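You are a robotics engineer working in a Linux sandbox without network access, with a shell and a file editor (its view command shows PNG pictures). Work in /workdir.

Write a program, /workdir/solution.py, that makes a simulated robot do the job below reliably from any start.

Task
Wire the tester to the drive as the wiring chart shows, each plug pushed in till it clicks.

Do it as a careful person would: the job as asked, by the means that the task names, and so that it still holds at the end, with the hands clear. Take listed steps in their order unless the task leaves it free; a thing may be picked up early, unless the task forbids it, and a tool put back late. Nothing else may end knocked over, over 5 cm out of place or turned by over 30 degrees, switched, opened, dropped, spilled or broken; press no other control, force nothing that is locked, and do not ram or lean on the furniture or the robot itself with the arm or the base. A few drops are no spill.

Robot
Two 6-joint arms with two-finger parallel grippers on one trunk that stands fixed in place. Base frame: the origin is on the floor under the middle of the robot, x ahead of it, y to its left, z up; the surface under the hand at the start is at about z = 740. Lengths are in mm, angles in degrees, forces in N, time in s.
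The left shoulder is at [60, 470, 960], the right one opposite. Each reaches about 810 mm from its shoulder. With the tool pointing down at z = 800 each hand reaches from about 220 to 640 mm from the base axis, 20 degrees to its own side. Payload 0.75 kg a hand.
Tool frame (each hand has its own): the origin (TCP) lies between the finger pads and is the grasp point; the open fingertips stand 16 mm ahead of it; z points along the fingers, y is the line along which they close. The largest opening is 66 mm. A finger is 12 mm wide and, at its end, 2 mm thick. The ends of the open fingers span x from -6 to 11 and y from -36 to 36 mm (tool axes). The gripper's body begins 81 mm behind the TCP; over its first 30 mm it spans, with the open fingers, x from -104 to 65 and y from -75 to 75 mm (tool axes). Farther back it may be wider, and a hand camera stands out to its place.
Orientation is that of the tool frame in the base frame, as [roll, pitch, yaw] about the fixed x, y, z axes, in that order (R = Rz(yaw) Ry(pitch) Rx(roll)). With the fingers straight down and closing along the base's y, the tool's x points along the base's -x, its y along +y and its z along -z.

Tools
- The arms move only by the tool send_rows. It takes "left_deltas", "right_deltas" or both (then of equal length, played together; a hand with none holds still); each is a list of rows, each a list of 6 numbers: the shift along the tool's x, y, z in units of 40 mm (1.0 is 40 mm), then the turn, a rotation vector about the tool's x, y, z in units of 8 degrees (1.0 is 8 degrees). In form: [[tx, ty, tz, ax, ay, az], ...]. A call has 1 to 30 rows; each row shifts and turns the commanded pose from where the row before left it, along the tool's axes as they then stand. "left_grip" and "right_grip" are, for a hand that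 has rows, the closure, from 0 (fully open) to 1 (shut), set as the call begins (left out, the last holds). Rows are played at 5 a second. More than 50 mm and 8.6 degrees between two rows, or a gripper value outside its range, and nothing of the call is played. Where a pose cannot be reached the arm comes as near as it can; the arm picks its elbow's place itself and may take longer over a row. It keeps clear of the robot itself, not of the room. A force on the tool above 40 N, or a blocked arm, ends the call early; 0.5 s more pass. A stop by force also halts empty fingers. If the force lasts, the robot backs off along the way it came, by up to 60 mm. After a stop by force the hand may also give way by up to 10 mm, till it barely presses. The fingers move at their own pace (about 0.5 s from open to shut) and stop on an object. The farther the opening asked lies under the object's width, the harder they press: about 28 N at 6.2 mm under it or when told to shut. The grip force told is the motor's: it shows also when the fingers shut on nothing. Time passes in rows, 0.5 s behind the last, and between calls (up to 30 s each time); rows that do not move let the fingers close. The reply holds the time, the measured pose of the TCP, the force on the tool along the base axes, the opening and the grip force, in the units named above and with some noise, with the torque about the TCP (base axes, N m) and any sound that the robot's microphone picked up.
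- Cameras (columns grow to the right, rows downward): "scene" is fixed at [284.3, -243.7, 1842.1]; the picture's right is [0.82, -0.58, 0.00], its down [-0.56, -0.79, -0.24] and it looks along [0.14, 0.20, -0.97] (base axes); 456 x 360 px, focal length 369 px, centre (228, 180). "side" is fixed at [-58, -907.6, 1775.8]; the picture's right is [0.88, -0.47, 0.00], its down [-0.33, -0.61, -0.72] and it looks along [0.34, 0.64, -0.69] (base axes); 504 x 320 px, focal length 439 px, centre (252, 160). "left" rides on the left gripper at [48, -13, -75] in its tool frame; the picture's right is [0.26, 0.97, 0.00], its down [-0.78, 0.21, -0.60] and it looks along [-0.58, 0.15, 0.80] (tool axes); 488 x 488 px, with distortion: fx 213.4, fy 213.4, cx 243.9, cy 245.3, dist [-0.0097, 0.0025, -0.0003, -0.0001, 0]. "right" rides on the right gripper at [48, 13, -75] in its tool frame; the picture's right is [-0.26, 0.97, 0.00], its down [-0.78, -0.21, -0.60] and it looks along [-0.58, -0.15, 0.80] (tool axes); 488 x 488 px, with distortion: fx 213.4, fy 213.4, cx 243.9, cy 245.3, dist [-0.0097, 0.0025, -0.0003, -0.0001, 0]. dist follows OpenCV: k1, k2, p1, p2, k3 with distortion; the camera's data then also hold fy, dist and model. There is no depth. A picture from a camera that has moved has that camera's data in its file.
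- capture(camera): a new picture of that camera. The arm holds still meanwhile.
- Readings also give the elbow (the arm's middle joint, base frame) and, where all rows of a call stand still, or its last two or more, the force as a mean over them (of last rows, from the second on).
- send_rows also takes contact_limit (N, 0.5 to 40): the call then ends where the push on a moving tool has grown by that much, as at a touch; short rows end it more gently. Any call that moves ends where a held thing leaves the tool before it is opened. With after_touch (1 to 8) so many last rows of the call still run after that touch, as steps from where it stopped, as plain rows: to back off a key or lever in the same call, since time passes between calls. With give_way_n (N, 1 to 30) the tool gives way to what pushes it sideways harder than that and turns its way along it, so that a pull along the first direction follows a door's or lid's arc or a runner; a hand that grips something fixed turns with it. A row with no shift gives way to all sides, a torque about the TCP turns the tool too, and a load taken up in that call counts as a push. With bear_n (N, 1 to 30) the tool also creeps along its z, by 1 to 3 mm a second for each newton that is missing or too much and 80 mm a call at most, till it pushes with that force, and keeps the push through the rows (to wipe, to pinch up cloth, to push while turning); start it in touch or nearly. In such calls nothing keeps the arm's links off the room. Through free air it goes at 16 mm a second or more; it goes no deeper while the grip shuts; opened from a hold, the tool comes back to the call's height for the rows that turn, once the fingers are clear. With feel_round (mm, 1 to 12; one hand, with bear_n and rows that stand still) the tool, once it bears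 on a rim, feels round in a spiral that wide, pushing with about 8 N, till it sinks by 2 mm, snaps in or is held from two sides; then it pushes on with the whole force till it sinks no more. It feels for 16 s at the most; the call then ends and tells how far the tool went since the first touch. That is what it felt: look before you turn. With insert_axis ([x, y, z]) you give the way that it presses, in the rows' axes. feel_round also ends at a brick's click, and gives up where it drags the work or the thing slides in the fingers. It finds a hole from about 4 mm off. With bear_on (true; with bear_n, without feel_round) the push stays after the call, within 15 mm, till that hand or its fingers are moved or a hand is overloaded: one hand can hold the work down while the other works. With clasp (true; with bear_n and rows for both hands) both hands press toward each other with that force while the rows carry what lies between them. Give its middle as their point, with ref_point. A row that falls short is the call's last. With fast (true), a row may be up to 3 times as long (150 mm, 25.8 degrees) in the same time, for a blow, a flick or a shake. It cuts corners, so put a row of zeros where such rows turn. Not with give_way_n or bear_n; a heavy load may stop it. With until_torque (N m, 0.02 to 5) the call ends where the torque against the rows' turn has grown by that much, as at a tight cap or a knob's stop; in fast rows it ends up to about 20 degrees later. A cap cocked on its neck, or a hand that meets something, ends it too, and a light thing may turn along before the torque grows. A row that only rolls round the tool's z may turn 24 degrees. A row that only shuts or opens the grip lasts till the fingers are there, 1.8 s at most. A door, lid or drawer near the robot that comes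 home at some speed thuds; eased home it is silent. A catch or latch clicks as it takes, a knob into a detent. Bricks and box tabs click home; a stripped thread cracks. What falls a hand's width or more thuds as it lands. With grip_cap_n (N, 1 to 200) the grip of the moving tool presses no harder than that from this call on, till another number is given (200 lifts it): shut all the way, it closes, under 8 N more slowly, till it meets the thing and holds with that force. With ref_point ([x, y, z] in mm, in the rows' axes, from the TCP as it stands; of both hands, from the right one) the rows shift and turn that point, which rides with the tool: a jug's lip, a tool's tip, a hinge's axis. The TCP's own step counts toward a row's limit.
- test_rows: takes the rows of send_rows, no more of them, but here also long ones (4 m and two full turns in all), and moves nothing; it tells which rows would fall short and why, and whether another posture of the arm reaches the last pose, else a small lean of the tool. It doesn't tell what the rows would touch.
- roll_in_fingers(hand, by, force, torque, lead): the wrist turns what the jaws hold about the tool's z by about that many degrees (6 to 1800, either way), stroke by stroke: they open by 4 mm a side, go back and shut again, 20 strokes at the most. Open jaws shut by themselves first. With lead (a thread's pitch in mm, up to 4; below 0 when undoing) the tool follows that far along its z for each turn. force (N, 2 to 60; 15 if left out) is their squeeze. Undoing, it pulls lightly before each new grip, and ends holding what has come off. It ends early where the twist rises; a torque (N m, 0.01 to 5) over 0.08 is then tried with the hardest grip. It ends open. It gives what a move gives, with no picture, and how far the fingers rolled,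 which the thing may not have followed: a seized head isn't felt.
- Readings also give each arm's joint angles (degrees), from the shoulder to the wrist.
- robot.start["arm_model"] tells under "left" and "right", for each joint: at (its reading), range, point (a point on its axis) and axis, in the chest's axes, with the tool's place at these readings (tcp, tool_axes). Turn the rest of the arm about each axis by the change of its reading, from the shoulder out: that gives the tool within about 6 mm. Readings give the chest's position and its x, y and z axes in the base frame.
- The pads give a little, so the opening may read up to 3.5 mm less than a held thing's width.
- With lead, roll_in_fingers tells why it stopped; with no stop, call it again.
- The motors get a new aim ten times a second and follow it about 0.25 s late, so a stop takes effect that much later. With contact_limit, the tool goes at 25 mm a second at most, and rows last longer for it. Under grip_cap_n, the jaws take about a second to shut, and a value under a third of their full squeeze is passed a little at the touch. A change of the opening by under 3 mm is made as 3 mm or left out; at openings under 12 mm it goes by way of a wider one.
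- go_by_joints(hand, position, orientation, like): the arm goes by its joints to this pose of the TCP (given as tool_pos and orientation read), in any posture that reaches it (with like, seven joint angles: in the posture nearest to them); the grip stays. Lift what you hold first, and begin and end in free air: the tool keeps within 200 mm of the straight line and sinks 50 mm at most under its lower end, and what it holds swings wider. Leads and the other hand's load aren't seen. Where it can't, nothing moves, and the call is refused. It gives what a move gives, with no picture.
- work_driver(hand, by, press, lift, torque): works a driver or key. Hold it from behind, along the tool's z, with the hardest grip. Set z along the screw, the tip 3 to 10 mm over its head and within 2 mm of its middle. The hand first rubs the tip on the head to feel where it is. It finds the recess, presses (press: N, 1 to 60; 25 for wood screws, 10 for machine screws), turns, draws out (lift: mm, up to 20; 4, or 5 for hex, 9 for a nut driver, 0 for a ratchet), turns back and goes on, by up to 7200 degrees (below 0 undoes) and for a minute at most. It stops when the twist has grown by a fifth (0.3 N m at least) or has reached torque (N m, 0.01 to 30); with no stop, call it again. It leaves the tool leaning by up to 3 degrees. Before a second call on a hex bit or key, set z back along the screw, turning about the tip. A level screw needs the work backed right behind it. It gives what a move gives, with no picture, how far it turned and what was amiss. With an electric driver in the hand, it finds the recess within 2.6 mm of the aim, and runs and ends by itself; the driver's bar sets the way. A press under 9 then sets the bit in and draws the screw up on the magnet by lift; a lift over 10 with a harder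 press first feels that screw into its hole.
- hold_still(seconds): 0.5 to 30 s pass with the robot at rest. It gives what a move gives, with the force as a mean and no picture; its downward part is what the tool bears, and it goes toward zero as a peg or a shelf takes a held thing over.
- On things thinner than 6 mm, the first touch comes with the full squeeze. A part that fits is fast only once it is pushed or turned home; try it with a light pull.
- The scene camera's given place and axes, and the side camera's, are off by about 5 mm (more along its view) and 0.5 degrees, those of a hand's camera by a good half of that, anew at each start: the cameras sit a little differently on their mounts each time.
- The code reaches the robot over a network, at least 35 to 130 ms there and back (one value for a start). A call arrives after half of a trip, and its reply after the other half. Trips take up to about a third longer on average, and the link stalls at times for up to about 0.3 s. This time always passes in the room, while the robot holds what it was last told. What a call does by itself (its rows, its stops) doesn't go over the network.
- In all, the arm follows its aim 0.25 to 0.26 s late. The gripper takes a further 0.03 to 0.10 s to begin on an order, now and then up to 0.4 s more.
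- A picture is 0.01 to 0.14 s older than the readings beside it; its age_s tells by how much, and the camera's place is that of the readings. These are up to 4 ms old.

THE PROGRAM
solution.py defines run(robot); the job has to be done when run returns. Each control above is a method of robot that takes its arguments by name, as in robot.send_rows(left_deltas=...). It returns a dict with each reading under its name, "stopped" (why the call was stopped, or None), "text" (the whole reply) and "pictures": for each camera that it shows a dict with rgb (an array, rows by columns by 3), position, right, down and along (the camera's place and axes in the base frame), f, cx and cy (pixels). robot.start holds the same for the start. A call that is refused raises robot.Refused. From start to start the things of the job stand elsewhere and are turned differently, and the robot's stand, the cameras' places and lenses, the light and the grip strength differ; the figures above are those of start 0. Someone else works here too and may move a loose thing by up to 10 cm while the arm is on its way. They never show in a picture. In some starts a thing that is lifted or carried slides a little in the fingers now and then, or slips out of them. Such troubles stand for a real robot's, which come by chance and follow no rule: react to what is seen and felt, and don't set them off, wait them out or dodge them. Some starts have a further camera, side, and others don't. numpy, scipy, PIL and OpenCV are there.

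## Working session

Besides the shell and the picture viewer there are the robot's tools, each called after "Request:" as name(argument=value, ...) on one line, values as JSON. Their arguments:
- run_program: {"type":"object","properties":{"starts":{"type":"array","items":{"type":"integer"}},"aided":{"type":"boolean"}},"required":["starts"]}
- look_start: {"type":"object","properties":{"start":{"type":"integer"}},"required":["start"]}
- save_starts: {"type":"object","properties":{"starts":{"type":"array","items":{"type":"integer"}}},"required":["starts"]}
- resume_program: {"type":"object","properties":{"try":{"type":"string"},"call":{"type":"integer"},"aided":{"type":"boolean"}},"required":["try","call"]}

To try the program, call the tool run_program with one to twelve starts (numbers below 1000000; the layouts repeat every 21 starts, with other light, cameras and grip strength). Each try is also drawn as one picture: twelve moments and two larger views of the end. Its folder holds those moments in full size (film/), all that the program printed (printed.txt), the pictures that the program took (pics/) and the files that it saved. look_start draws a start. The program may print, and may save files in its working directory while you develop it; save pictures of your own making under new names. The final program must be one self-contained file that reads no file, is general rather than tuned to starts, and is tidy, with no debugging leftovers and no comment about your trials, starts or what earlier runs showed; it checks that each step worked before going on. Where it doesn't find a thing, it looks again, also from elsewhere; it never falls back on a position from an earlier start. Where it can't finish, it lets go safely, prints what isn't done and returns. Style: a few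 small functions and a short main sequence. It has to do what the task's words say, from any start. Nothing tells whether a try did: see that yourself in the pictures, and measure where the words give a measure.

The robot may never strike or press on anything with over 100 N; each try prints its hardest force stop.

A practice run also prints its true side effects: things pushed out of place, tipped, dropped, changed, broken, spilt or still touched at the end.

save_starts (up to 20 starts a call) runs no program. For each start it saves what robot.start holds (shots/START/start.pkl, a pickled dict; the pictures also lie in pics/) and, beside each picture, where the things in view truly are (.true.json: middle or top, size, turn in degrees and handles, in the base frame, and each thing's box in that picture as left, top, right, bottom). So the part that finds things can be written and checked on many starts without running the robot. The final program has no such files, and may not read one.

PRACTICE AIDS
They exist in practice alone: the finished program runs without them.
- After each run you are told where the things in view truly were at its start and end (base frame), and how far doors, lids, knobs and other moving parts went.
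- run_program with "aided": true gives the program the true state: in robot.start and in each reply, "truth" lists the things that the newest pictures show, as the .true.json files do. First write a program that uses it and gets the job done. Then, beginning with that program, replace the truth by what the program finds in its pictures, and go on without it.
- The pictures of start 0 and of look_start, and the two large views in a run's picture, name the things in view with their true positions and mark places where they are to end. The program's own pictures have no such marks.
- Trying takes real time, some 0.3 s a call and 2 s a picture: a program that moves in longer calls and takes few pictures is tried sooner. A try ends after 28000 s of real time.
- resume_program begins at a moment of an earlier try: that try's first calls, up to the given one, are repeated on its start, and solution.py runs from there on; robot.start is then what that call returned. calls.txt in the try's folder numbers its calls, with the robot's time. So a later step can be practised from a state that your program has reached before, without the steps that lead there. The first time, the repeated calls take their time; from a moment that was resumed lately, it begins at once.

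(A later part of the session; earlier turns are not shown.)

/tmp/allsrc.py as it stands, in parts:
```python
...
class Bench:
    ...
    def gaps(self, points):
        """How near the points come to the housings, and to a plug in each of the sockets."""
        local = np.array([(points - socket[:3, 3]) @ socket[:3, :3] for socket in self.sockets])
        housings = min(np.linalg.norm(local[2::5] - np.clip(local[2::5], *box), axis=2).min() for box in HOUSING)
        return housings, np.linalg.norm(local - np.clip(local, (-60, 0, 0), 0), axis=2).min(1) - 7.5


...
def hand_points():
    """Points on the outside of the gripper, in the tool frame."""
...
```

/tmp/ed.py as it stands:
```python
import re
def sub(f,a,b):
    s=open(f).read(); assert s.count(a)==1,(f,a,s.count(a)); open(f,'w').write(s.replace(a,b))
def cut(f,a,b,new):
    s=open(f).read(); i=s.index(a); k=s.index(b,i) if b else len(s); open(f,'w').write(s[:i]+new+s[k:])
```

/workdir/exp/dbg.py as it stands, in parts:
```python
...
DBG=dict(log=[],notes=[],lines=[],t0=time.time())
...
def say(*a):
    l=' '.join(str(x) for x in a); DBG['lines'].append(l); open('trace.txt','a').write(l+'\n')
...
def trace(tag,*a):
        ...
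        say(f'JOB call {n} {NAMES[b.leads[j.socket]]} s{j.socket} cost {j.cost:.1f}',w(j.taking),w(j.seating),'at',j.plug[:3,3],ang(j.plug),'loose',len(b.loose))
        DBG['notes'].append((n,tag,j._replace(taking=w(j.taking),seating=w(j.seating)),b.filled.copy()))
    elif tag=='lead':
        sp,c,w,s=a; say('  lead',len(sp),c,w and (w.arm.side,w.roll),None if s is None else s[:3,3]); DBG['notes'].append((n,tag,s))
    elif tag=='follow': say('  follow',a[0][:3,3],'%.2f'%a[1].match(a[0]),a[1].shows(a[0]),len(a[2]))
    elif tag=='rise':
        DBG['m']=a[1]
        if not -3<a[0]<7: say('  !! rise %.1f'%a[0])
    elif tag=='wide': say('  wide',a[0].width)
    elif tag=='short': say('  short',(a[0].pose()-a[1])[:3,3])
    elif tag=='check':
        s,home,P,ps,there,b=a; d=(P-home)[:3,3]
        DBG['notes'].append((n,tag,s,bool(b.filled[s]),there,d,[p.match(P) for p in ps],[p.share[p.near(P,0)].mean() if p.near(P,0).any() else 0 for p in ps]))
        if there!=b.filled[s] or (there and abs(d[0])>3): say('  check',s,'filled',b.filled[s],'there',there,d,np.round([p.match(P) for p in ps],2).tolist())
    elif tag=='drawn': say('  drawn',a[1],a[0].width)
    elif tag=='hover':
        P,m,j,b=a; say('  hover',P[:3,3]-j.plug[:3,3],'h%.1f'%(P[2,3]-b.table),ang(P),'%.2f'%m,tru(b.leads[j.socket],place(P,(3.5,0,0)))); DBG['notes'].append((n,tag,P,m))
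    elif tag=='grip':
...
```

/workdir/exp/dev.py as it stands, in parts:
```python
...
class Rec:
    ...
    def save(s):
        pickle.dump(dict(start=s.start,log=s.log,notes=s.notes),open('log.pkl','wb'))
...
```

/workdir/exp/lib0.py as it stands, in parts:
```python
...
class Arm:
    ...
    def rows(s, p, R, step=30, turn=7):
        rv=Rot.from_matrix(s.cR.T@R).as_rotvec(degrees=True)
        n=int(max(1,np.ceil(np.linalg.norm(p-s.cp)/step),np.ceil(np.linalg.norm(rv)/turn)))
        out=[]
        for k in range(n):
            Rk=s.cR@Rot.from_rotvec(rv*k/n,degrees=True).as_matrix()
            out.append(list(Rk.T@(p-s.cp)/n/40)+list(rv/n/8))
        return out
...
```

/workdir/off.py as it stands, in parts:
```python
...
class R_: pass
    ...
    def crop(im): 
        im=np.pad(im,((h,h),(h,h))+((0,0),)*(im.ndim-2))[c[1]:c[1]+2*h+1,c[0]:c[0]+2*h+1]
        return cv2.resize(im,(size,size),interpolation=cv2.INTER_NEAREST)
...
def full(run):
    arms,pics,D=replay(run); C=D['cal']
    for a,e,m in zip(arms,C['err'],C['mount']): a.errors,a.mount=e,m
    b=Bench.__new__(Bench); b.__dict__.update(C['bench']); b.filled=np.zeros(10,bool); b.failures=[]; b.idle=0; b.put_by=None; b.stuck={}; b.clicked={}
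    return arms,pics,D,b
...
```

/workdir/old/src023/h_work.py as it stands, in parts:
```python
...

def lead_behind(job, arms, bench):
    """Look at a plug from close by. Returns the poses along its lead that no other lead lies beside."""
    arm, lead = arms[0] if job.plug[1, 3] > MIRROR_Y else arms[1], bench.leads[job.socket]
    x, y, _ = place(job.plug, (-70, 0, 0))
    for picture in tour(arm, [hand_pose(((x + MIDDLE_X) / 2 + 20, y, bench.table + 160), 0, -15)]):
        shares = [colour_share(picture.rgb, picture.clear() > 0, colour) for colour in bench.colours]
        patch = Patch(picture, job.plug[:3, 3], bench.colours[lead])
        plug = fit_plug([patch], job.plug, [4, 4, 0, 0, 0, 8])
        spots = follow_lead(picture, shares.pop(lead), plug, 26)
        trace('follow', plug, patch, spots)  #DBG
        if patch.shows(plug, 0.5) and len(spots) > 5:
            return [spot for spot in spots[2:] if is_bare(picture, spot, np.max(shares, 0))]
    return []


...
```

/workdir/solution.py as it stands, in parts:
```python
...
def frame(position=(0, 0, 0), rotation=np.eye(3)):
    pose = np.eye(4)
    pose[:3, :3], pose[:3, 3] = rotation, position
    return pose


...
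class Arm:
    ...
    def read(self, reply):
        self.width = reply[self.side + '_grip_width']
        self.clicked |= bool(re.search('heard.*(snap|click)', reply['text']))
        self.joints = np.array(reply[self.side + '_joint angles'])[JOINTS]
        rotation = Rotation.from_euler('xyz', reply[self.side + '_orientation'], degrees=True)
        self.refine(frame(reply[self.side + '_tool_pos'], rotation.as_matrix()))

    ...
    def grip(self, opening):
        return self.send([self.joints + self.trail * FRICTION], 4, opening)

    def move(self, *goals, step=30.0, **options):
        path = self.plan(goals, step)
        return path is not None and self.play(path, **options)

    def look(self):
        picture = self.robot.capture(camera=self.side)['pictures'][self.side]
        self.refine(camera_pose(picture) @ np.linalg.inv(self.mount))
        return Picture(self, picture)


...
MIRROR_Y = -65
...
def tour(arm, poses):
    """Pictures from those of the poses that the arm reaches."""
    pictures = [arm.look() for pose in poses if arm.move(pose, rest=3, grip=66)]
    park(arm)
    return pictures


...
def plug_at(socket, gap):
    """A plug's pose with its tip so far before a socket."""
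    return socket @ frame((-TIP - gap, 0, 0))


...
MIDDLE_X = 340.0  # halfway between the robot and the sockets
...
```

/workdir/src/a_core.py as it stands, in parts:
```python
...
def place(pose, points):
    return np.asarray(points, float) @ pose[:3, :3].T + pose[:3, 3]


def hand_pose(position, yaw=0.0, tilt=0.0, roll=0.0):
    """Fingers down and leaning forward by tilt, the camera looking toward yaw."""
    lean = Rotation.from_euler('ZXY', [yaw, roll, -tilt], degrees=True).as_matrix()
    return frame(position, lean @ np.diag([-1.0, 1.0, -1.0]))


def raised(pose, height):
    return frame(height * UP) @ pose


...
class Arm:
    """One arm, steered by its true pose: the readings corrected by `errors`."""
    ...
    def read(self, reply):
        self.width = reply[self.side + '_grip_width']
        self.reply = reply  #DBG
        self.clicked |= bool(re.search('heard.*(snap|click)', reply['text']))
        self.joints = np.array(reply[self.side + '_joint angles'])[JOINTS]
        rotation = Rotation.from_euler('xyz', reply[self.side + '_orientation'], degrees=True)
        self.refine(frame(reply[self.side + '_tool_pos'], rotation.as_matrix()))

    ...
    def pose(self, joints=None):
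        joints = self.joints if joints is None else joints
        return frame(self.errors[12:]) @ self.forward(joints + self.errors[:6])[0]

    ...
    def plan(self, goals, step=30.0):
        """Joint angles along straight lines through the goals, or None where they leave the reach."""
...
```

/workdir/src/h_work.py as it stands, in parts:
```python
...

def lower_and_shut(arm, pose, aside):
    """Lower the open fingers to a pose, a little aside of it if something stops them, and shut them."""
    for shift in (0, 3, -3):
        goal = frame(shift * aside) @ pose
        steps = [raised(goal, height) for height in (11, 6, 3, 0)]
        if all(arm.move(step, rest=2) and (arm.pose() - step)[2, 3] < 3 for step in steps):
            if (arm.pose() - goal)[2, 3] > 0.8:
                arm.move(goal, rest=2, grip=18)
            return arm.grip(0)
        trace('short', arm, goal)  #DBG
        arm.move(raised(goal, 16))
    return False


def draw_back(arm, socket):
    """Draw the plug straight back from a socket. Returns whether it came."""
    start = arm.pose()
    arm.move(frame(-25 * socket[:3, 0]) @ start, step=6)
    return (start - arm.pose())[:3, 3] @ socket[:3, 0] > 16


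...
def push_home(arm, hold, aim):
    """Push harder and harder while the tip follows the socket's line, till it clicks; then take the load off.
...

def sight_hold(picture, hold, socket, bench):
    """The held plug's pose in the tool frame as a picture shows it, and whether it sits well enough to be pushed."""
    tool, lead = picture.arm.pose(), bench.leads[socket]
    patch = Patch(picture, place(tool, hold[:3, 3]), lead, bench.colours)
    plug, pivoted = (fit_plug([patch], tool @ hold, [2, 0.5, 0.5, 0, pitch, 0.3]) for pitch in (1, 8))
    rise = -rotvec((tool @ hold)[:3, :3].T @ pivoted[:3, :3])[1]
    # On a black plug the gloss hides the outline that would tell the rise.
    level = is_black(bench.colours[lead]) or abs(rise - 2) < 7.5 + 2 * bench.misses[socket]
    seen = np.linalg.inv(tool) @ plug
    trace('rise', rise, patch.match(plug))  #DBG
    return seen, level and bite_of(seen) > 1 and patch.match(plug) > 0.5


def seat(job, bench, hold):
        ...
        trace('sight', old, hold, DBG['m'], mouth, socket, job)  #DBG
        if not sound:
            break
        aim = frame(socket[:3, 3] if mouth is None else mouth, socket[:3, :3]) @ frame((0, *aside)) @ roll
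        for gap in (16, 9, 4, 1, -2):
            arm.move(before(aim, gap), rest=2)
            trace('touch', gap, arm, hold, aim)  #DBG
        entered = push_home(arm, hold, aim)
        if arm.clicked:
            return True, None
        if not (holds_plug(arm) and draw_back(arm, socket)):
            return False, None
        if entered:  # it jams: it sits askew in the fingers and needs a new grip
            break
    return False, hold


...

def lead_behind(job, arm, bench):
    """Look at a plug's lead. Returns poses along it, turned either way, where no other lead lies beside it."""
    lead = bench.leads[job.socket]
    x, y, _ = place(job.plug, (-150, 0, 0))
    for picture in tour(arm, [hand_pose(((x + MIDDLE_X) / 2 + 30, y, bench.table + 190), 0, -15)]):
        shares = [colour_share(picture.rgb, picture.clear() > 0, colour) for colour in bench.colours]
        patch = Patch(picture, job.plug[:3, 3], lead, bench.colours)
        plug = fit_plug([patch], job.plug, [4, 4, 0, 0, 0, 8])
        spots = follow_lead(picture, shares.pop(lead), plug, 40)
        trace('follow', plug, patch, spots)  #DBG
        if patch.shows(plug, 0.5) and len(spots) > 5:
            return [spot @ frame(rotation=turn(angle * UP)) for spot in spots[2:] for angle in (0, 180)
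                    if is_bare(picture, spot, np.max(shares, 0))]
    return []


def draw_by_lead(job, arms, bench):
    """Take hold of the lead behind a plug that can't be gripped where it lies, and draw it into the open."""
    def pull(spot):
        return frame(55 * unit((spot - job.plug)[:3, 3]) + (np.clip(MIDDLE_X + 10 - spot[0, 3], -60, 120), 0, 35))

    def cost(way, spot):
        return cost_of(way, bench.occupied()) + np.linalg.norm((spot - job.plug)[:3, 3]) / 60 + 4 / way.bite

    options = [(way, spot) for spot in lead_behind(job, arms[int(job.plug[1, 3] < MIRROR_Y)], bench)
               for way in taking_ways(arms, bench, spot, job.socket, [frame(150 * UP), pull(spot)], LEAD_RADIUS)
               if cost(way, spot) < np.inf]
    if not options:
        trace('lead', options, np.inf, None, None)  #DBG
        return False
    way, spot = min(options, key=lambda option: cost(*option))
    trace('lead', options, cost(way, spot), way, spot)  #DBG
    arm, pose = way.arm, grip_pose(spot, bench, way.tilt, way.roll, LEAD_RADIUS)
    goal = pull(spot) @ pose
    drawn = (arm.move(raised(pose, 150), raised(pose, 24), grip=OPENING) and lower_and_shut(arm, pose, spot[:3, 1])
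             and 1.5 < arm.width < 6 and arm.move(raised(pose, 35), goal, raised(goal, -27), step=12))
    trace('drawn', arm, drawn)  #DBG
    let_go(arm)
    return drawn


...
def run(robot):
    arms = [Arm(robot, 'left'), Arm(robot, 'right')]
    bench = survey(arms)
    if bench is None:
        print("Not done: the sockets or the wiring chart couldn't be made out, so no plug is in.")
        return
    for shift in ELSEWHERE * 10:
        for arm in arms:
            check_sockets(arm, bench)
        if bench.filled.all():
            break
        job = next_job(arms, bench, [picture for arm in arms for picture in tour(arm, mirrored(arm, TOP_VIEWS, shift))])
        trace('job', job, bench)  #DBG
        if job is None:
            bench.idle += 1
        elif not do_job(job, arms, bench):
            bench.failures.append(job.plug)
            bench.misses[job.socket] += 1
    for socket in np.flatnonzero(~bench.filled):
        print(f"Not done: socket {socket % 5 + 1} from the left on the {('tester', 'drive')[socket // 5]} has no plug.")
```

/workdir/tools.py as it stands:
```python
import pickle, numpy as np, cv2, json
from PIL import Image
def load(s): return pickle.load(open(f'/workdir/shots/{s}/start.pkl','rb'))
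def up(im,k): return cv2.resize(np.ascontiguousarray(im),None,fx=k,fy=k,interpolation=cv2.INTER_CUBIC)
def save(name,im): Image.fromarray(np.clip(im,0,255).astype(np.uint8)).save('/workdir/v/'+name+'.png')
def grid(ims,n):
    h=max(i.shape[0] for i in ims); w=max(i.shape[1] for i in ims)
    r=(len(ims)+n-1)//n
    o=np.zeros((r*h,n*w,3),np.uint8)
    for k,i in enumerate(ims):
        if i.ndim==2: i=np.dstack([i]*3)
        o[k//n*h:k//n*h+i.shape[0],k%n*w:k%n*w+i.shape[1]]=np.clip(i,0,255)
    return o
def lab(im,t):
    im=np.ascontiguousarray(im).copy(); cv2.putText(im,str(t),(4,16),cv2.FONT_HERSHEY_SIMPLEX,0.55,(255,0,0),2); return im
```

```bash
cd /workdir && rm -rf old/src031 && cp -r src old/src031 && cat > /tmp/e.py <<'E'
exec(open('/tmp/ed.py').read())
f='src/h_work.py'
sub(f,'''def sight_hold(''','''def push_by_shoulder(arm, hold, aim):
    """Push a plug that sticks in its socket from behind its barrel, where it can't slide through the fingers."""
    hold = hold @ frame((16.5, 0, 2))
    if arm.grip(19) and arm.move(plug_at(aim, -3) @ np.linalg.inv(hold), step=8, rest=2) and arm.grip(0):
        trace('boot', arm)  #DBG
        push_home(arm, hold, aim)


def sight_hold(''')
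sub(f,'''        if arm.clicked:
            return True, None
''','''        if entered and not arm.clicked:
            push_by_shoulder(arm, hold, aim)
            return arm.clicked, None
        if arm.clicked:
            return True, None
''')
sub('exp/dbg.py',"    elif tag=='wide'","    elif tag=='boot': say('  boot',a[0].width); a[0].look(); DBG['p']=[]\n    elif tag=='wide'")
E
python3 /tmp/e.py && ./py exp/mkresume.py 031_start102:682 && sed -i 's/^    for shift in ELSEWHERE \* 10:/    for shift in ELSEWHERE * 1:/' solution.py && grep -n "ELSEWHERE \* " solution.py
```

```text
1297 solution.py
031_start102 resume at call 658 time 1242.0
1205:    for shift in ELSEWHERE * 1:
```

Request:
resume_program(try="031_start102", call=658, aided=true)

```text
start 102: the program ran to its end; ended at 1614 s after 235 calls; force stops 0; side effects: none; picture: runs/032_start102/film.png
truly, at the start (base frame, mm): black lead middle [235.0, -83.0, 744.0]; black plug middle [203.0, 219.0, 747.0], turned -177.0 degrees; black plug middle [243.0, -378.0, 748.0], turned -117.0 degrees; purple lead middle [268.0, -136.0, 743.0]; purple plug middle [280.0, 167.0, 747.0], turned -9.0 degrees; purple plug middle [196.0, -423.0, 747.0], turned -34.0 degrees; orange lead middle [405.0, -50.0, 743.0]; orange plug middle [459.0, 251.0, 747.0], turned 171.0 degrees; orange plug middle [351.0, -350.0, 747.0], turned -177.0 degrees; yellow lead middle [384.0, -74.0, 744.0]; yellow plug middle [360.0, 232.0, 747.0], turned -176.0 degrees; yellow plug middle [403.0, -381.0, 747.0], turned -1.0 degrees; green lead middle [461.0, -148.0, 743.0]; green plug middle [482.0, 157.0, 747.0], turned 168.0 degrees; green plug middle [470.0, -455.0, 747.0], turned 1.0 degrees
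truly, at the end (base frame, mm): black lead middle [268.0, -103.0, 750.0]; black plug middle [334.0, 81.0, 747.0], turned -67.0 degrees; black plug middle [477.0, -236.0, 784.0], turned -99.0 degrees; purple lead middle [342.0, -165.0, 768.0]; purple plug middle [477.0, -63.0, 785.0], turned -92.0 degrees; purple plug middle [472.0, -320.0, 785.0], turned -90.0 degrees; orange lead middle [350.0, -84.0, 757.0]; orange plug middle [477.0, 104.0, 785.0], turned -92.0 degrees; orange plug middle [477.0, -278.0, 785.0], turned -78.0 degrees; yellow lead middle [429.0, -196.0, 766.0]; yellow plug middle [477.0, -22.0, 785.0], turned 90.0 degrees; yellow plug middle [477.0, -403.0, 785.0], turned 87.0 degrees; green lead middle [402.0, -146.0, 756.0]; green plug middle [477.0, 62.0, 785.0], turned 89.0 degrees; green plug middle [477.0, -363.0, 785.0], turned 85.0 degrees
Not done: socket 3 from the left on the tester has no plug.
Not done: socket 3 from the left on the drive has no plug.
filled 8 jobs 4 pushes 6 ok 0 events 0 real 1765
```

```bash
cd /workdir && cut -c1-230 runs/032_start102/trace.txt; ls runs/032_start102/pics | tr '\n' ' ' | cut -c1-1500
```

```text
  check 8 filled True there True [-3.1  0.9 -0. ] [0.87]
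JOB call 24 purple s7 cost 2.0 ('right', 13, -12) ('right', 13, 0) at [ 354.4 -378.3  750.9] [-16.4  -0. ] loose 2
  hover [-0.3 -0.6  0. ] h7.4 [-15.8  -0. ] 0.99 true-est [ 7.5  0.9 -2.9] tilt 91
  hover [ 0.7 -0.3 -2.2] h5.2 [-16.1  -1.2] 0.98 true-est [ 6.5  0.6 -0.7] tilt 91
  grip w 13.5 32.6 hold [-0.1 13.2 13.5] y-1.1 err [-0.   1.3  0.4]
  sight hold [ 0.2 -0.2 -0.5] y0.3 0.98 mouth [0.  0.1 0. ] true-est [ 6.4  1.6 -1. ] tilt 90
  touch [-4.6  0.1 -0.5] [-1.1  0.4  0.1] [1.4 0.2 0.1]
   push False 4:3.3 6:5.6 8:6.9 10:7.8 12:8.2 14:8.7 16:9.1 18:9.6 20:12.0 22:14.9 [14.9 -0.8  0.3] [-32.9  -6.    4.5]
  boot 6.0
   push False 4:2.3 6:2.3 8:2.4 [ 2.4 -1.5 -0.7] [-0.5  3.   0.2]
  check 7 filled False there True [-5.5 -0.3 -0.4] [0.98]
JOB call 89 purple s7 cost 2.9 ('right', 13, 0) ('right', 13, 0) at [ 461.7 -322.5  787.1] [2.2 0.7] loose 2
  hover [-0.8 -0.2  0. ] h43.6 [1.4 0.7] 0.98 true-est [ 7.7  2.6 -3. ] tilt 93
  hover [-0.2  0.5 -1.9] h41.7 [ 0.1 -1.8] 0.99 true-est [ 7.   2.  -1.3] tilt 93
  grip w 13.5 33.1 hold [-1.7 10.5 13.1] y0.5 err [-1.7 -0.6 -0.4]
  sight hold [-0.4 -0.  -1. ] y0.5 0.98 mouth [0.  0.1 0. ] true-est [ 7.   2.1 -1.5] tilt 91
  touch [-3.7 -0.8  0.7] [-0.6  1.  -1. ] [ 1.3 -0.3  0.3]
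   push False 4:2.8 6:4.3 8:6.1 10:7.1 12:7.5 14:7.9 16:8.1 18:8.9 20:10.1 22:10.5 24:12.8 [12.8 -0.5  1.1] [-31.1  -3.5   4.9]
  boot 5.5
   push False 4:2.1 6:2.2 8:2.2 [ 2.2 -1.2 -1.6] [-1.6  2.3  0.1]
  check 8 filled True there True [-3.   0.2 -0.3] [0.87]
  check 7 filled False there True [-5.6 -0.4 -0.4] [0.98]
JOB call 153 purple s7 cost 2.7 ('right', 13, 12) ('right', 13, 0) at [ 461.6 -322.5  787. ] [2.  0.6] loose 2
  hover [-0.3  0.1  0. ] h43.5 [1.4 0.6] 0.99 true-est [ 7.2  1.3 -3. ] tilt 91
  hover [-0.8 -0.2  0.2] h43.8 [0.9 0.8] 0.98 true-est [ 7.7  1.6 -3.2] tilt 91
  grip w 13.5 33.1 hold [ 0.5 10.1 13.2] y1.3 err [ 0.5 -1.2 -0.6]
  sight hold [-0.  -0.  -0.5] y0.6 0.98 mouth [ 0.   0.1 -0.2] true-est [ 7.7  1.6 -2.3] tilt 93
  touch [-3.1  0.6 -0. ] [-0.9 -1.   0.9] [ 0.9 -0.2 -0.4]
   push False 4:2.2 6:4.3 8:5.4 10:5.9 12:6.6 14:6.9 16:7.0 18:7.4 20:9.6 22:10.5 24:12.6 [12.6 -0.3  1.2] [-29.7  -3.8   6. ]
  boot 6.0
   push False 4:0.3 6:0.4 8:0.3 [ 0.3  0.2 -1.5] [-5.   0.8 -1. ]
  check 7 filled False there True [-5.5  0.4  0.1] [0.98]
JOB call 219 black s2 cost 14.5 ('left', 0, 36) None at [197.7 215.6 750.9] [78.9 -0. ] loose 2
  hover [ 2.4 -0.2  0. ] h7.4 [79.1 -0. ] 0.88 true-est [-0.7  4.2 -2.9] tilt 90
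  hover [ 2.  -0.9 -0.1] h7.3 [79.4 -0.1] 0.78 true-est [-0.3  4.8 -2.8] tilt 90
  grip w 13.0 31.9 hold [ 0.1 12.9 -0.2] y-1.2 err [-1.6  0.4 -0.2]
709_left.json 709_left.png 712_right.json 712_right.png 716_left.json 716_left.png 718_left.json 718_left.png 720_left.json 720_left.png 722_left.json 722_left.png 725_right.json 725_right.png 727_right.json 727_right.png 729_right.json 729_right.png 731_right.json 731_right.png 734_right.json 734_right.png 736_right.json 736_right.png 745_right.json 745_right.png 766_right.json 766_right.png 776_left.json 776_left.png 779_right.json 779_right.png 782_left.json 782_left.png 784_left.json 784_left.png 786_left.json 786_left.png 788_left.json 788_left.png 791_right.json 791_right.png 793_right.json 793_right.png 795_right.json 795_right.png 797_right.json 797_right.png 800_right.json 800_right.png 802_right.json 802_right.png 812_right.json 812_right.png 833_right.json 833_right.png 843_left.json 843_left.png 846_right.json 846_right.png 849_left.json 849_left.png 851_left.json 851_left.png 853_left.json 853_left.png 857_right.json 857_right.png 859_right.json 859_right.png 861_right.json 861_right.png 863_right.json 863_right.png 866_right.json 866_right.png 868_right.json 868_right.png 877_right.json 877_right.png 898_right.json 898_right.png 908_left.json 908_left.png 912_right.json 912_right.png 915_left.json 915_left.png 917_left.json 917_left.png 919_left.json 919_left.png 921_left.json 921_left.png 924_right.json 924_right.png 926_right.json 926_right.png 928_right.json 928_right.png 930_right.json 930_right.png 933_left.json 933_left.png 935_left.json 935_left.png 
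```

```bash
cd /workdir && rm -f v/a.png && python3 - <<'E'
from PIL import Image
ims=[Image.open(f'runs/032_start102/pics/{n}_right.png').crop((120,150,380,410)).resize((520,520),Image.LANCZOS) for n in (745,766,898)]
o=Image.new('RGB',(1560,520)); [o.paste(i,(520*k,0)) for k,i in enumerate(ims)]; o.save('v/a.png')
E
```

```text
(no output)
```

View /workdir/v/a.png

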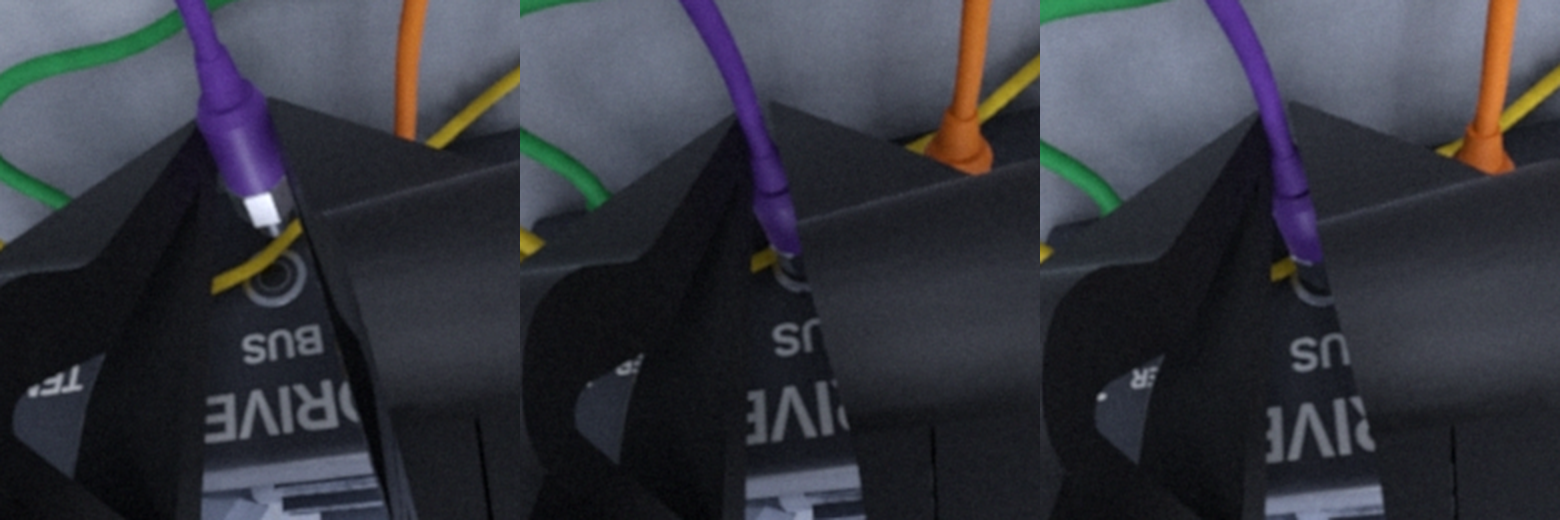

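```bash
cd /workdir && rm -f v/a.png && cat > /tmp/a.py <<'E'
import pickle,re,numpy as np,cv2
from PIL import Image
out=[]
for run,s in [('023_start47',9),('024_start76',5),('029_start77',9),('024_start58',4),('022_start31',5),('023_start59',3),('031_start118',2),('029_start71',2),('021_start0',0),('021_start1',1),('021_start16',1),('021_start19',2)]:
    try: D=pickle.load(open(f'runs/{run}/log.pkl','rb'))
    except Exception as e: print(run,e); continue
    cur=None; last=None; pick=None
    for n in D['notes']:
        if n[1]=='job': cur=n[2][2]
        if n[1]=='sight' and cur==s: last=n[0]
        if n[1]=='push' and cur==s and n[2]>=20 and pick is None: pick=last
    if pick is None: print(run,'none'); continue
    name,k,r=D['log'][pick-1]
    im=r['pictures'][k['camera']]['rgb'][170:390,130:370]
    im=cv2.resize((255*(im/255.)**0.7).astype(np.uint8),(384,352),interpolation=cv2.INTER_CUBIC); cv2.putText(im,f'{run} s{s}',(4,16),0,0.55,(255,255,0),1); out.append(im)
out+=[out[0]*0]*(-len(out)%4)
Image.fromarray(np.vstack([np.hstack(out[i:i+4]) for i in range(0,len(out),4)])).save('v/a.png')
E
./py /tmp/a.py
```

```text
(no output)
```

View /workdir/v/a.png

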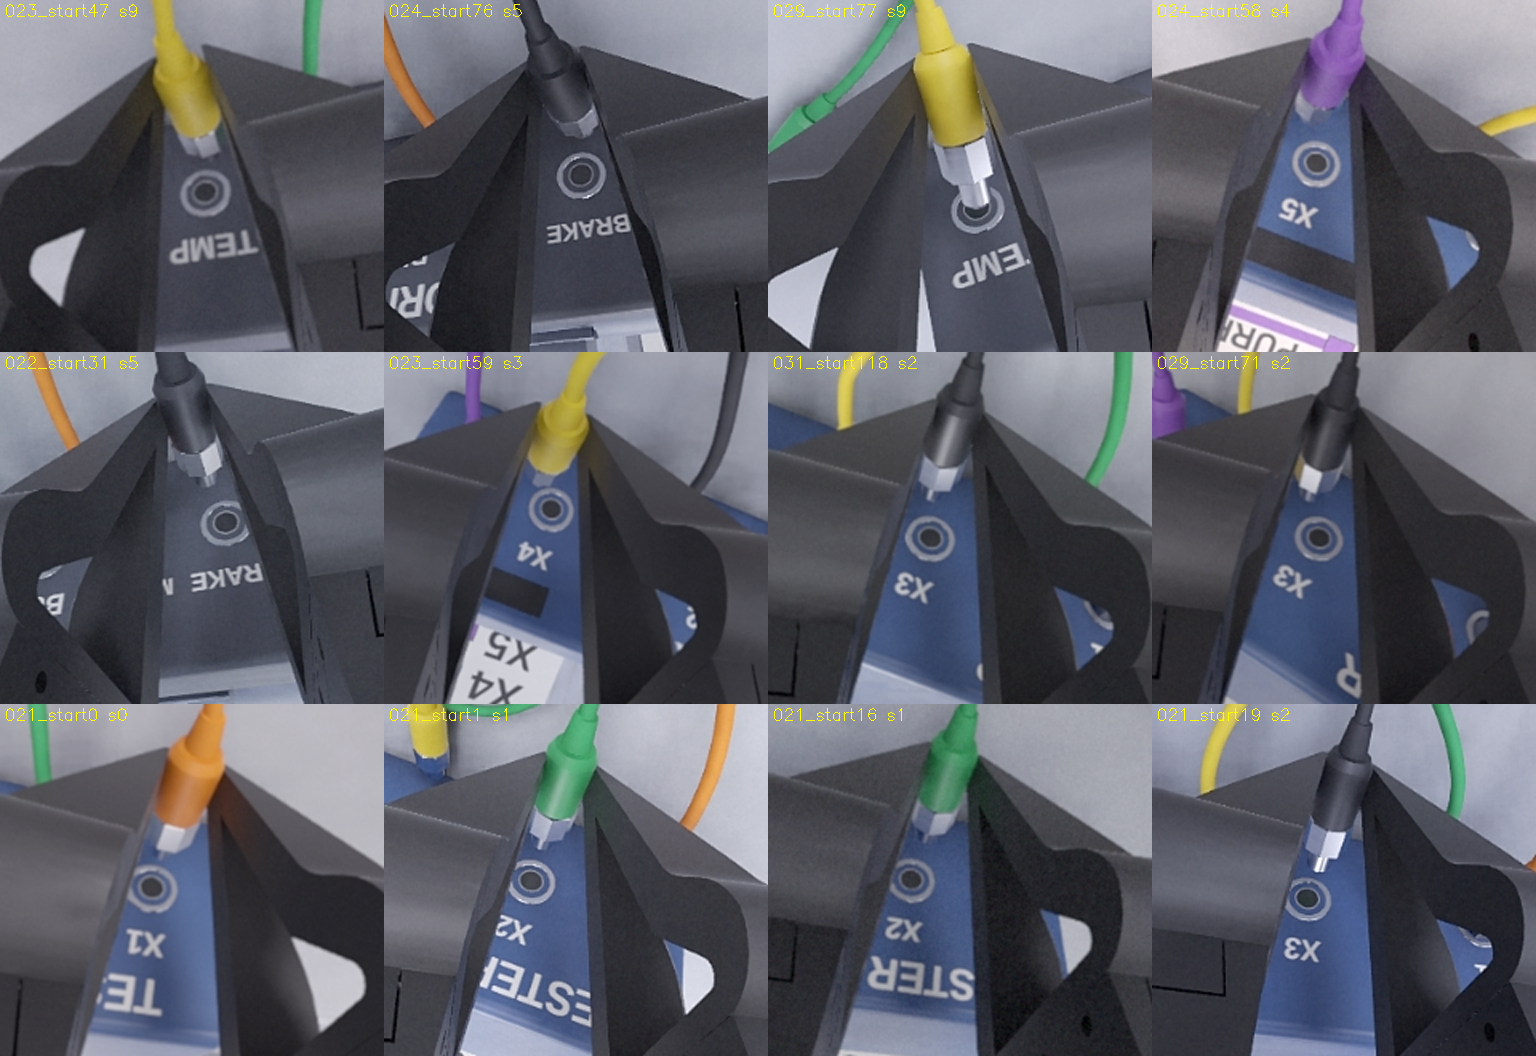

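```bash
cd /workdir && cp old/src031/h_work.py src/h_work.py && ./build final && cmp solution.py old/final030.py; grep JOB runs/031_start85/trace.txt | head -14 | cut -c1-130; rm -f v/a.png; cat > /tmp/a.py <<'E'
import pickle,re,numpy as np,cv2
from PIL import Image
D=pickle.load(open('runs/031_start85/log.pkl','rb'))
caps=[i for i,l in enumerate(D['log']) if l[0]=='capture']
def after(c,n=0): return [i for i in caps if i>=c][n]
def before(c,side,n=1): return [i for i in caps if i<c and D['log'][i][1]['camera']==side][-n]
out=[]
for i in [before(107,'left',2),before(358,'left',2),after(358),after(358,1),before(722,'left',2),after(760)]:
    name,k,r=D['log'][i]; im=r['pictures'][k['camera']]['rgb'].copy(); cv2.putText(im,str(i),(4,16),0,0.55,(255,0,0),1); out.append(im)
Image.fromarray(np.vstack([np.hstack(out[i:i+3]) for i in range(0,len(out),3)])).save('v/a.png')
E
./py /tmp/a.py
```

```text
1191 solution.py
JOB call 104 green s8 cost 4.9 ('right', 13, 24) ('right', 13, 0) at [ 471.3 -417.1  747.3] [-90.1  -0. ] loose 10
JOB call 155 yellow s9 cost 1.1 ('right', 13, 0) ('right', 13, 0) at [ 395.3 -551.3  747.3] [-91.9  -0. ] loose 9
JOB call 204 purple s7 cost 1.0 ('right', 13, 0) ('right', 13, 0) at [ 317.  -410.9  747.3] [-94.9  -0. ] loose 6
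JOB call 254 orange s6 cost 1.2 ('right', 13, 0) ('right', 13, 0) at [ 354.9 -579.2  747.3] [-89.4  -0. ] loose 7
JOB call 305 purple s4 cost 3.9 ('left', 28, 0) ('left', 28, -36) at [363.4 166.8 747.3] [86.2 -0. ] loose 6
JOB call 358 yellow s3 cost 1.9 ('right', 20, -12) ('right', 20, 0) at [413.1  46.  747.3] [94.9 -0. ] loose 5
JOB call 395 yellow s3 cost 3.1 ('right', 20, -12) ('right', 20, 0) at [412.7  47.9 747.3] [94.8 -0. ] loose 3
JOB call 435 black s5 cost 3.1 ('right', 13, -12) ('right', 13, 0) at [ 242.7 -530.1  747.3] [-86.7  -0. ] loose 5
JOB call 486 green s1 cost 7.4 ('left', 6, -12) None at [474.  135.9 747.3] [87.9 -0. ] loose 4
JOB call 525 green s1 cost 2.0 ('right', 20, 12) ('right', 20, 12) at [270.4  46.5 747.3] [76.4 -0. ] loose 4
JOB call 577 orange s0 cost 7.6 ('right', 28, 0) None at [456.5 -25.2 747.3] [39.4 -0. ] loose 2
JOB call 616 orange s0 cost 1.4 ('left', 13, 0) ('left', 13, -12) at [331.3 114.  747.3] [51.4 -0. ] loose 3
JOB call 669 black s2 cost 6.7 ('left', 13, 24) ('left', 13, -12) at [211.1  70.7 747.3] [93.4 -0. ] loose 2
JOB call 722 yellow s3 cost 7.7 ('right', 6, -24) ('right', 6, 0) at [412.5  46.5 747.3] [94.4 -0. ] loose 1
```

View /workdir/v/a.png

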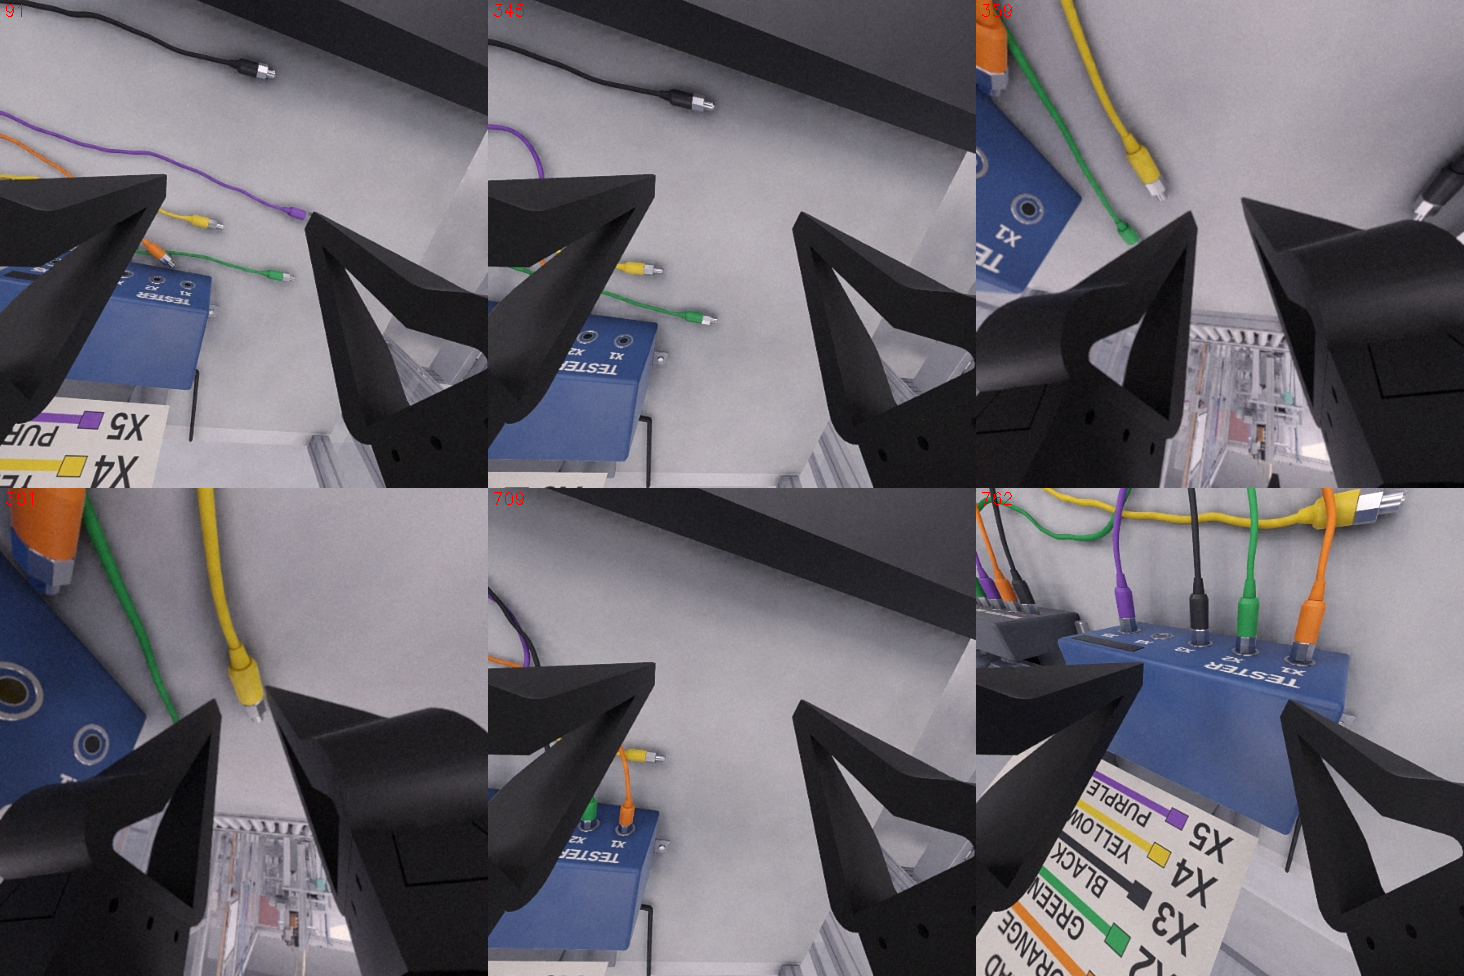

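```bash
cd /workdir && cat > /tmp/a.py <<'E'
from off import *
arms,pics,D,b=full('031_start85')
a=arms[1]; prev=None
for i in list(range(358,374))+list(range(397,410)):
    name,k,r=D['log'][i]
    if name=='capture': continue
    a.read(r); rows=np.array(k.get('right_deltas',[[0]*6]))
    P=a.pose(); pts=place(P,hand_points())
    print(i,len(rows),'cmd dz %.1f'%((P[:3,:3]@rows[:,:3].sum(0)*40)[2]),'pos',P[:3,3],'F',np.array(r.get('right_mean force',r['right_ft_force'])),'j',a.joints.round(1),'gap %.0f'%b.gaps(pts)[0], r['stopped'] or '', [l[:90] for l in r['text'].split('\n') if 'short' in l or 'clear' in l])
print(b.table,b.sockets[4][:3,3],a.limits.T, r['right_elbow'])
E
./py /tmp/a.py | cut -c1-260
```

```text
358 22 cmd dz -199.3 pos [344.56  32.03 820.89] F [0.21 1.69 3.1 ] j [ 60.7  39.9  78.6   0.6  39.2 -39.1] gap 105  []
360 8 cmd dz -40.0 pos [409.59  39.44 780.56] F [-6.03 -7.29  2.96] j [ 54.7  51.8  64.    5.6  42.  -47.3] gap 28  []
362 3 cmd dz -4.8 pos [413.98  45.23 773.32] F [ -7.07 -12.19   2.73] j [ 55.   53.5  62.6   4.5  40.5 -46.5] gap 22  []
363 2 cmd dz 9.2 pos [410.02  41.37 769.45] F [10.2 13.8 -6. ] j [ 55.   53.3  63.6   4.5  40.7 -46.7] gap 22  []
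364 3 cmd dz 0.7 pos [406.19  43.26 769.44] F [ 9.71 12.83 -5.05] j [ 55.5  52.9  64.4   4.3  39.8 -46.2] gap 26  []
365 3 cmd dz -12.9 pos [407.44  44.53 770.11] F [-4.54 -6.41  1.72] j [ 55.5  52.9  64.4   4.2  39.2 -46.2] gap 26  []
366 2 cmd dz 17.6 pos [405.32  41.24 768.99] F [-1.6  0.  -4.2] j [ 55.3  52.9  64.3   4.9  40.7 -46.8] gap 25  []
367 3 cmd dz -12.8 pos [414.73  44.45 775.22] F [ -8.59 -11.03   2.24] j [ 54.9  53.4  62.2   4.3  41.3 -47.3] gap 23  []
368 2 cmd dz 7.6 pos [413.    43.19 773.56] F [ 6.1  8.6 -3.2] j [ 54.9  53.4  62.4   4.7  41.6 -46.5] gap 22  []
369 4 cmd dz 0.0 pos [413.    43.   773.66] F [ 5.73  8.33 -3.34] j [ 54.8  53.4  62.5   4.7  41.5 -46.5] gap 22  []
370 8 cmd dz 88.3 pos [407.72  33.45 851.7 ] F [-1.  -1.4 -5.6] j [ 54.6  44.2  64.3   4.4  49.3 -46.1] gap 69  []
371 3 cmd dz 70.7 pos [377.46  32.27 925.62] F [ 2.8  2.4 -4.5] j [ 57.3  35.4  65.8   2.4  56.  -41.7] gap 126  []
372 17 cmd dz 138.4 pos [ 296.22 -418.1   997.58] F [6.7 2.1 1.6] j [ 12.2 -21.8 124.1  -0.3  76.7  11.3] gap 245  []
373 1 cmd dz 0.0 pos [ 295.83 -418.49  997.19] F [5.57 1.98 1.15] j [ 12.1 -21.8 124.2  -0.3  76.7  11.3] gap 245  []
397 8 cmd dz -40.2 pos [411.36  41.69 782.92] F [0.27 0.83 3.09] j [ 54.8  51.7  64.    5.4  41.2 -47.4] gap 29  []
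399 3 cmd dz -13.2 pos [407.98  41.51 765.25] F [-3.94 -5.58  3.36] j [ 54.9  53.5  64.1   6.2  40.  -48.3] gap 21  []
400 3 cmd dz 4.8 pos [412.42  47.09 768.36] F [ -7.51 -11.84   3.1 ] j [ 55.   53.8  63.3   5.8  38.8 -48.8] gap 20  []
401 2 cmd dz 13.6 pos [407.81  42.13 770.84] F [ 9.2 12.2 -5.7] j [ 54.9  52.7  64.5   6.1  39.9 -47.8] gap 24  []
402 3 cmd dz -4.3 pos [407.06  40.68 766.93] F [ 8.73 11.67 -3.87] j [ 55.   52.7  65.5   6.   38.7 -48.6] gap 23  []
403 3 cmd dz -7.1 pos [408.81  44.96 771.09] F [ -6.35 -10.86   2.77] j [ 55.1  52.8  64.6   5.8  38.7 -47.8] gap 24  []
404 2 cmd dz 11.0 pos [407.03  42.4  769.22] F [ 9.1 11.6 -4.1] j [ 55.1  52.8  64.8   5.8  39.4 -47.8] gap 24  []
405 3 cmd dz -8.0 pos [410.86  45.79 773.91] F [ -8.35 -10.52   2.4 ] j [ 54.9  53.   63.6   6.1  39.8 -48.8] gap 23  []
406 2 cmd dz 0.3 pos [413.43  43.59 773.52] F [-8.9 -9.9  2.8] j [ 54.6  53.1  63.5   6.1  40.  -48.3] gap 21  []
407 4 cmd dz 0.0 pos [413.22  43.29 773.52] F [ -8.7  -11.36   2.9 ] j [ 54.6  53.   63.5   6.   40.1 -47.9] gap 21  []
408 8 cmd dz 96.2 pos [410.01  34.73 852.83] F [ 3.2  4.8 -4.6] j [ 54.3  44.1  64.4   5.2  48.5 -47.1] gap 67  []
409 3 cmd dz 70.8 pos [381.54  32.92 922.55] F [ 0.1  0.2 -5.6] j [ 56.8  35.8  65.9   3.2  55.  -43. ] gap 121  []
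739.855969269762 [ 496.17 -114.83  783.48] [[-175. -104.    2. -175. -105. -175.]
 [ 175.   70.  178.  175.  126.  175.]] [183.0, -282.9, 1169.2]
```

```bash
cd /workdir && cat > /tmp/a.py <<'E'
from off import *
import re
R=[]
for run in sorted(glob.glob('runs/029_*')+glob.glob('runs/031_*')):
    run=run[5:]
    if 'short' not in open(f'runs/{run}/trace.txt').read(): continue
    D=pickle.load(open(f'runs/{run}/log.pkl','rb'))
    r0=R_(); r0.start=D['start']; arms=[Arm(r0,s) for s in ('left','right')]
    for a,e in zip(arms,D['cal']['err']): a.errors=e
    hov=[n for n in D['notes'] if n[1]=='hover']
    T=open(f'runs/{run}/trace.txt').read().split('JOB call ')[1:]
    for t in T:
        if 'short' not in t or 'lead ' in t: continue
        c=int(t.split()[0]); h=[n for n in hov if n[0]>c][1]; side=D['log'][h[0]-1][1]['camera']; a=arms[side=='right']
        s=''; i=h[0]-2
        for i in [h[0]-2]+list(range(h[0],h[0]+14)):
            name,k,r=D['log'][i]
            if name!='send_rows': break
            a.read(r); F=r.get(side+'_mean force',r[side+'_ft_force'])
            s+=' %.0f/%.0f'%(a.pose()[2,3]-h[2][2,3],F[2])+('G' if side+'_grip' in k and i>=h[0] else '')
            if k.get(side+'_grip',0)>0.99 or a.pose()[2,3]-h[2][2,3]>60: break
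        print(run[4:],c,t.split()[1],'n%d'%t.count('short'),re.findall(r'grip w ([\d.]+)',t),s)
E
./py /tmp/a.py | cut -c1-200
```

```text
start103 718 black n1 ['13.5']  34/3 20/3 20/3 24/-5 22/1 19/3 14/3 11/3 11/3G
start68 203 green n1 ['13.6']  33/4 27/4 29/-6 23/3 18/3 16/3 14/5 13/6G 13/5G
start68 258 yellow n1 ['13.6']  33/3 21/3 16/3 14/5 14/10 23/-6 22/-2 15/3 13/5 12/9 11/12G 11/10G
start68 470 yellow n1 ['13.6']  29/3 19/-5 17/-5 17/2 25/-5 22/-5 20/2 15/3 10/3 10/3G
start70 106 green n1 ['13.6']  33/2 26/2 24/-6 23/-5 21/2 16/3 13/3 13/3G
start70 362 green n1 ['13.6']  36/3 26/4 23/12 24/-6 23/-5 19/3 16/4 14/6 13/6G 13/5G
start71 156 green n3 []  36/3 27/3 24/-6 24/-5 22/2 26/-5 27/3 25/8 22/-2 23/-3G 101/-6
start71 241 yellow n3 []  31/3 27/3 20/-5 22/-5 20/1 23/-6 27/3 24/-4 24/-4G 104/-6
start74 153 yellow n3 []  33/3 25/3 22/4 23/-6 23/-5 22/4 24/-5 29/2 29/2 29/2G 109/-5
start74 448 yellow n3 []  36/3 27/3 23/-5 23/-4 22/2 24/-5 30/3 29/3 29/2G 107/-5
start77 356 yellow n1 ['13.7']  36/3 23/3 16/3 15/6 15/11 21/-5 23/-4 18/3 14/3 12/5 11/4G
start81 106 green n1 ['13.4']  32/3 27/4 25/-6 25/2 19/3 16/3 13/3 13/4G
start81 792 black n1 ['13.6']  36/3 21/3 16/2 11/-4 14/2 23/-5 22/-4 18/3 13/3 10/3 9/4G
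start102 1012 purple n3 []  38/3 25/5 21/15 19/25 21/-4 23/1 20/13 18/23 23/1 24/-4 20/10 18/20 21/-4 21/-5G 104/-5
start102 1054 purple n1 ['8.5']  39/3 24/3 20/9 18/19 22/-5 22/3 19/8 18/17 12/23 11/18G
start102 1303 purple n1 ['13.5']  40/3 23/4 21/15 20/28 21/-3 21/-5 19/9 14/10 13/11 12/12G 12/9G
start202 365 purple n1 ['13.7']  38/3 24/3 18/3 17/6 17/10 18/-7 22/-6 21/3 17/3 14/6 13/4G 13/2G
start85 358 yellow n3 []  34/3 27/3 23/-6 23/-5 24/2 23/-4 29/2 27/-3 27/-3G 105/-6
start85 395 yellow n3 []  37/3 19/3 22/3 25/-6 21/-4 25/3 23/-4 28/2 27/3 27/3G 107/-5
start85 722 yellow n3 []  36/4 29/6 28/-1 26/6 25/10 23/2 22/9 21/11 22/1 21/0G 92/-5
start85 785 yellow n3 []  32/3 27/4 24/-5 24/-4 21/4 17/5 16/6 21/-0 26/3 22/4 22/-6 22/-6G 104/-6
start85 827 yellow n3 []  36/4 26/6 24/-3 23/-3 21/5 20/-0 25/2 20/4 18/5 19/-6 19/-6G 97/-4
start88 304 yellow n1 ['13.6']  33/3 27/3 25/-4 24/-3 18/3 18/3 14/4 13/4G 13/3G
start92 254 yellow n3 []  36/3 25/3 16/3 17/2 16/3 22/-6 24/-5 23/1 24/-4 28/2 29/3 29/3G 106/-5
start95 156 yellow n3 []  34/3 26/3 22/6 23/-4 23/-4 24/4 24/-5 27/2 24/8 21/-4 21/-4G 101/-6
```

```bash
cd /workdir && cat > /tmp/e.py <<'E'
exec(open('/tmp/ed.py').read())
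f='src/h_work.py'
cut(f,'def lower_and_shut(','def draw_back(','''def lower(arm, goal, bearable):
    """Lower the hand step by step. Returns False where something holds it up with more than the bearable force."""
    height = 16
    for _ in range(8):
        step = max(height - 5, 0)
        moved = arm.move(raised(goal, step), rest=2)
        height = (arm.pose() - goal)[2, 3]
        if not moved or (height > step + 3 and arm.force[2] > bearable):
            break
        if step == 0 and height < 3:
            return height < 0.8 or arm.move(goal, rest=2, grip=18)
    return False


def lower_and_shut(arm, pose, aside):
    """Lower the open fingers to a pose, a little aside of it if something stops them, and shut them."""
    bearable = max(arm.force[2], 3) + 5.5
    for shift in (0, 3, -3):
        goal = frame(shift * aside) @ pose
        if lower(arm, goal, bearable):
            return arm.grip(0)
        trace('short', arm, goal)  #DBG
        arm.move(raised(goal, 16))
    return False


''')
sub(f,'def lead_behind(job, arm, bench):','def lead_behind(job, arms, bench):')
sub(f,'for picture in tour(arm, [hand_pose(((x + MIDDLE_X)','for picture in tour(arms[int(y < 0)], [hand_pose(((x + MIDDLE_X)')
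sub(f,'lead_behind(job, arms[int(job.plug[1, 3] < MIRROR_Y)], bench)','lead_behind(job, arms, bench)')
sub('src/a_core.py',"        self.width = reply[self.side + '_grip_width']\n","        self.width, self.force = reply[self.side + '_grip_width'], reply[self.side + '_ft_force']\n")
sub('exp/dbg.py',"say('  short',(a[0].pose()-a[1])[:3,3])","say('  short',(a[0].pose()-a[1])[:3,3],'F%.0f'%a[0].force[2])")
E
python3 /tmp/e.py && cat > /tmp/a.py <<'E'
from off import *
arms,pics,D,b=full('031_start85')
for a in arms:
    for x in (380,410,440):
        print(a.side,x,[y for y in range(-600,601,50) if (a.plan([hand_pose((x,y,930),0,-15)]) is not None)])
E
./py /tmp/a.py;  ./py exp/mkresume.py 031_start85:722 && sed -i 's/^    for shift in ELSEWHERE \* 10:/    for shift in ELSEWHERE * 2:/' solution.py
```

```text
left 380 [50, 100, 150, 200, 250, 300, 350, 400, 450, 500, 550, 600]
left 410 [50, 100, 150, 200, 250, 300, 350, 400, 450, 500, 550, 600]
left 440 [100, 150, 200, 250, 300, 350, 400, 450, 500, 550, 600]
right 380 [-600, -550, -500, -450, -400, -350, -300, -250, -200, -150, -100, -50]
right 410 [-600, -550, -500, -450, -400, -350, -300, -250, -200, -150, -100, -50]
right 440 [-600, -550, -500, -450, -400, -350, -300, -250, -200, -150, -100]
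1298 solution.py
031_start85 resume at call 698 time 1373.7
```

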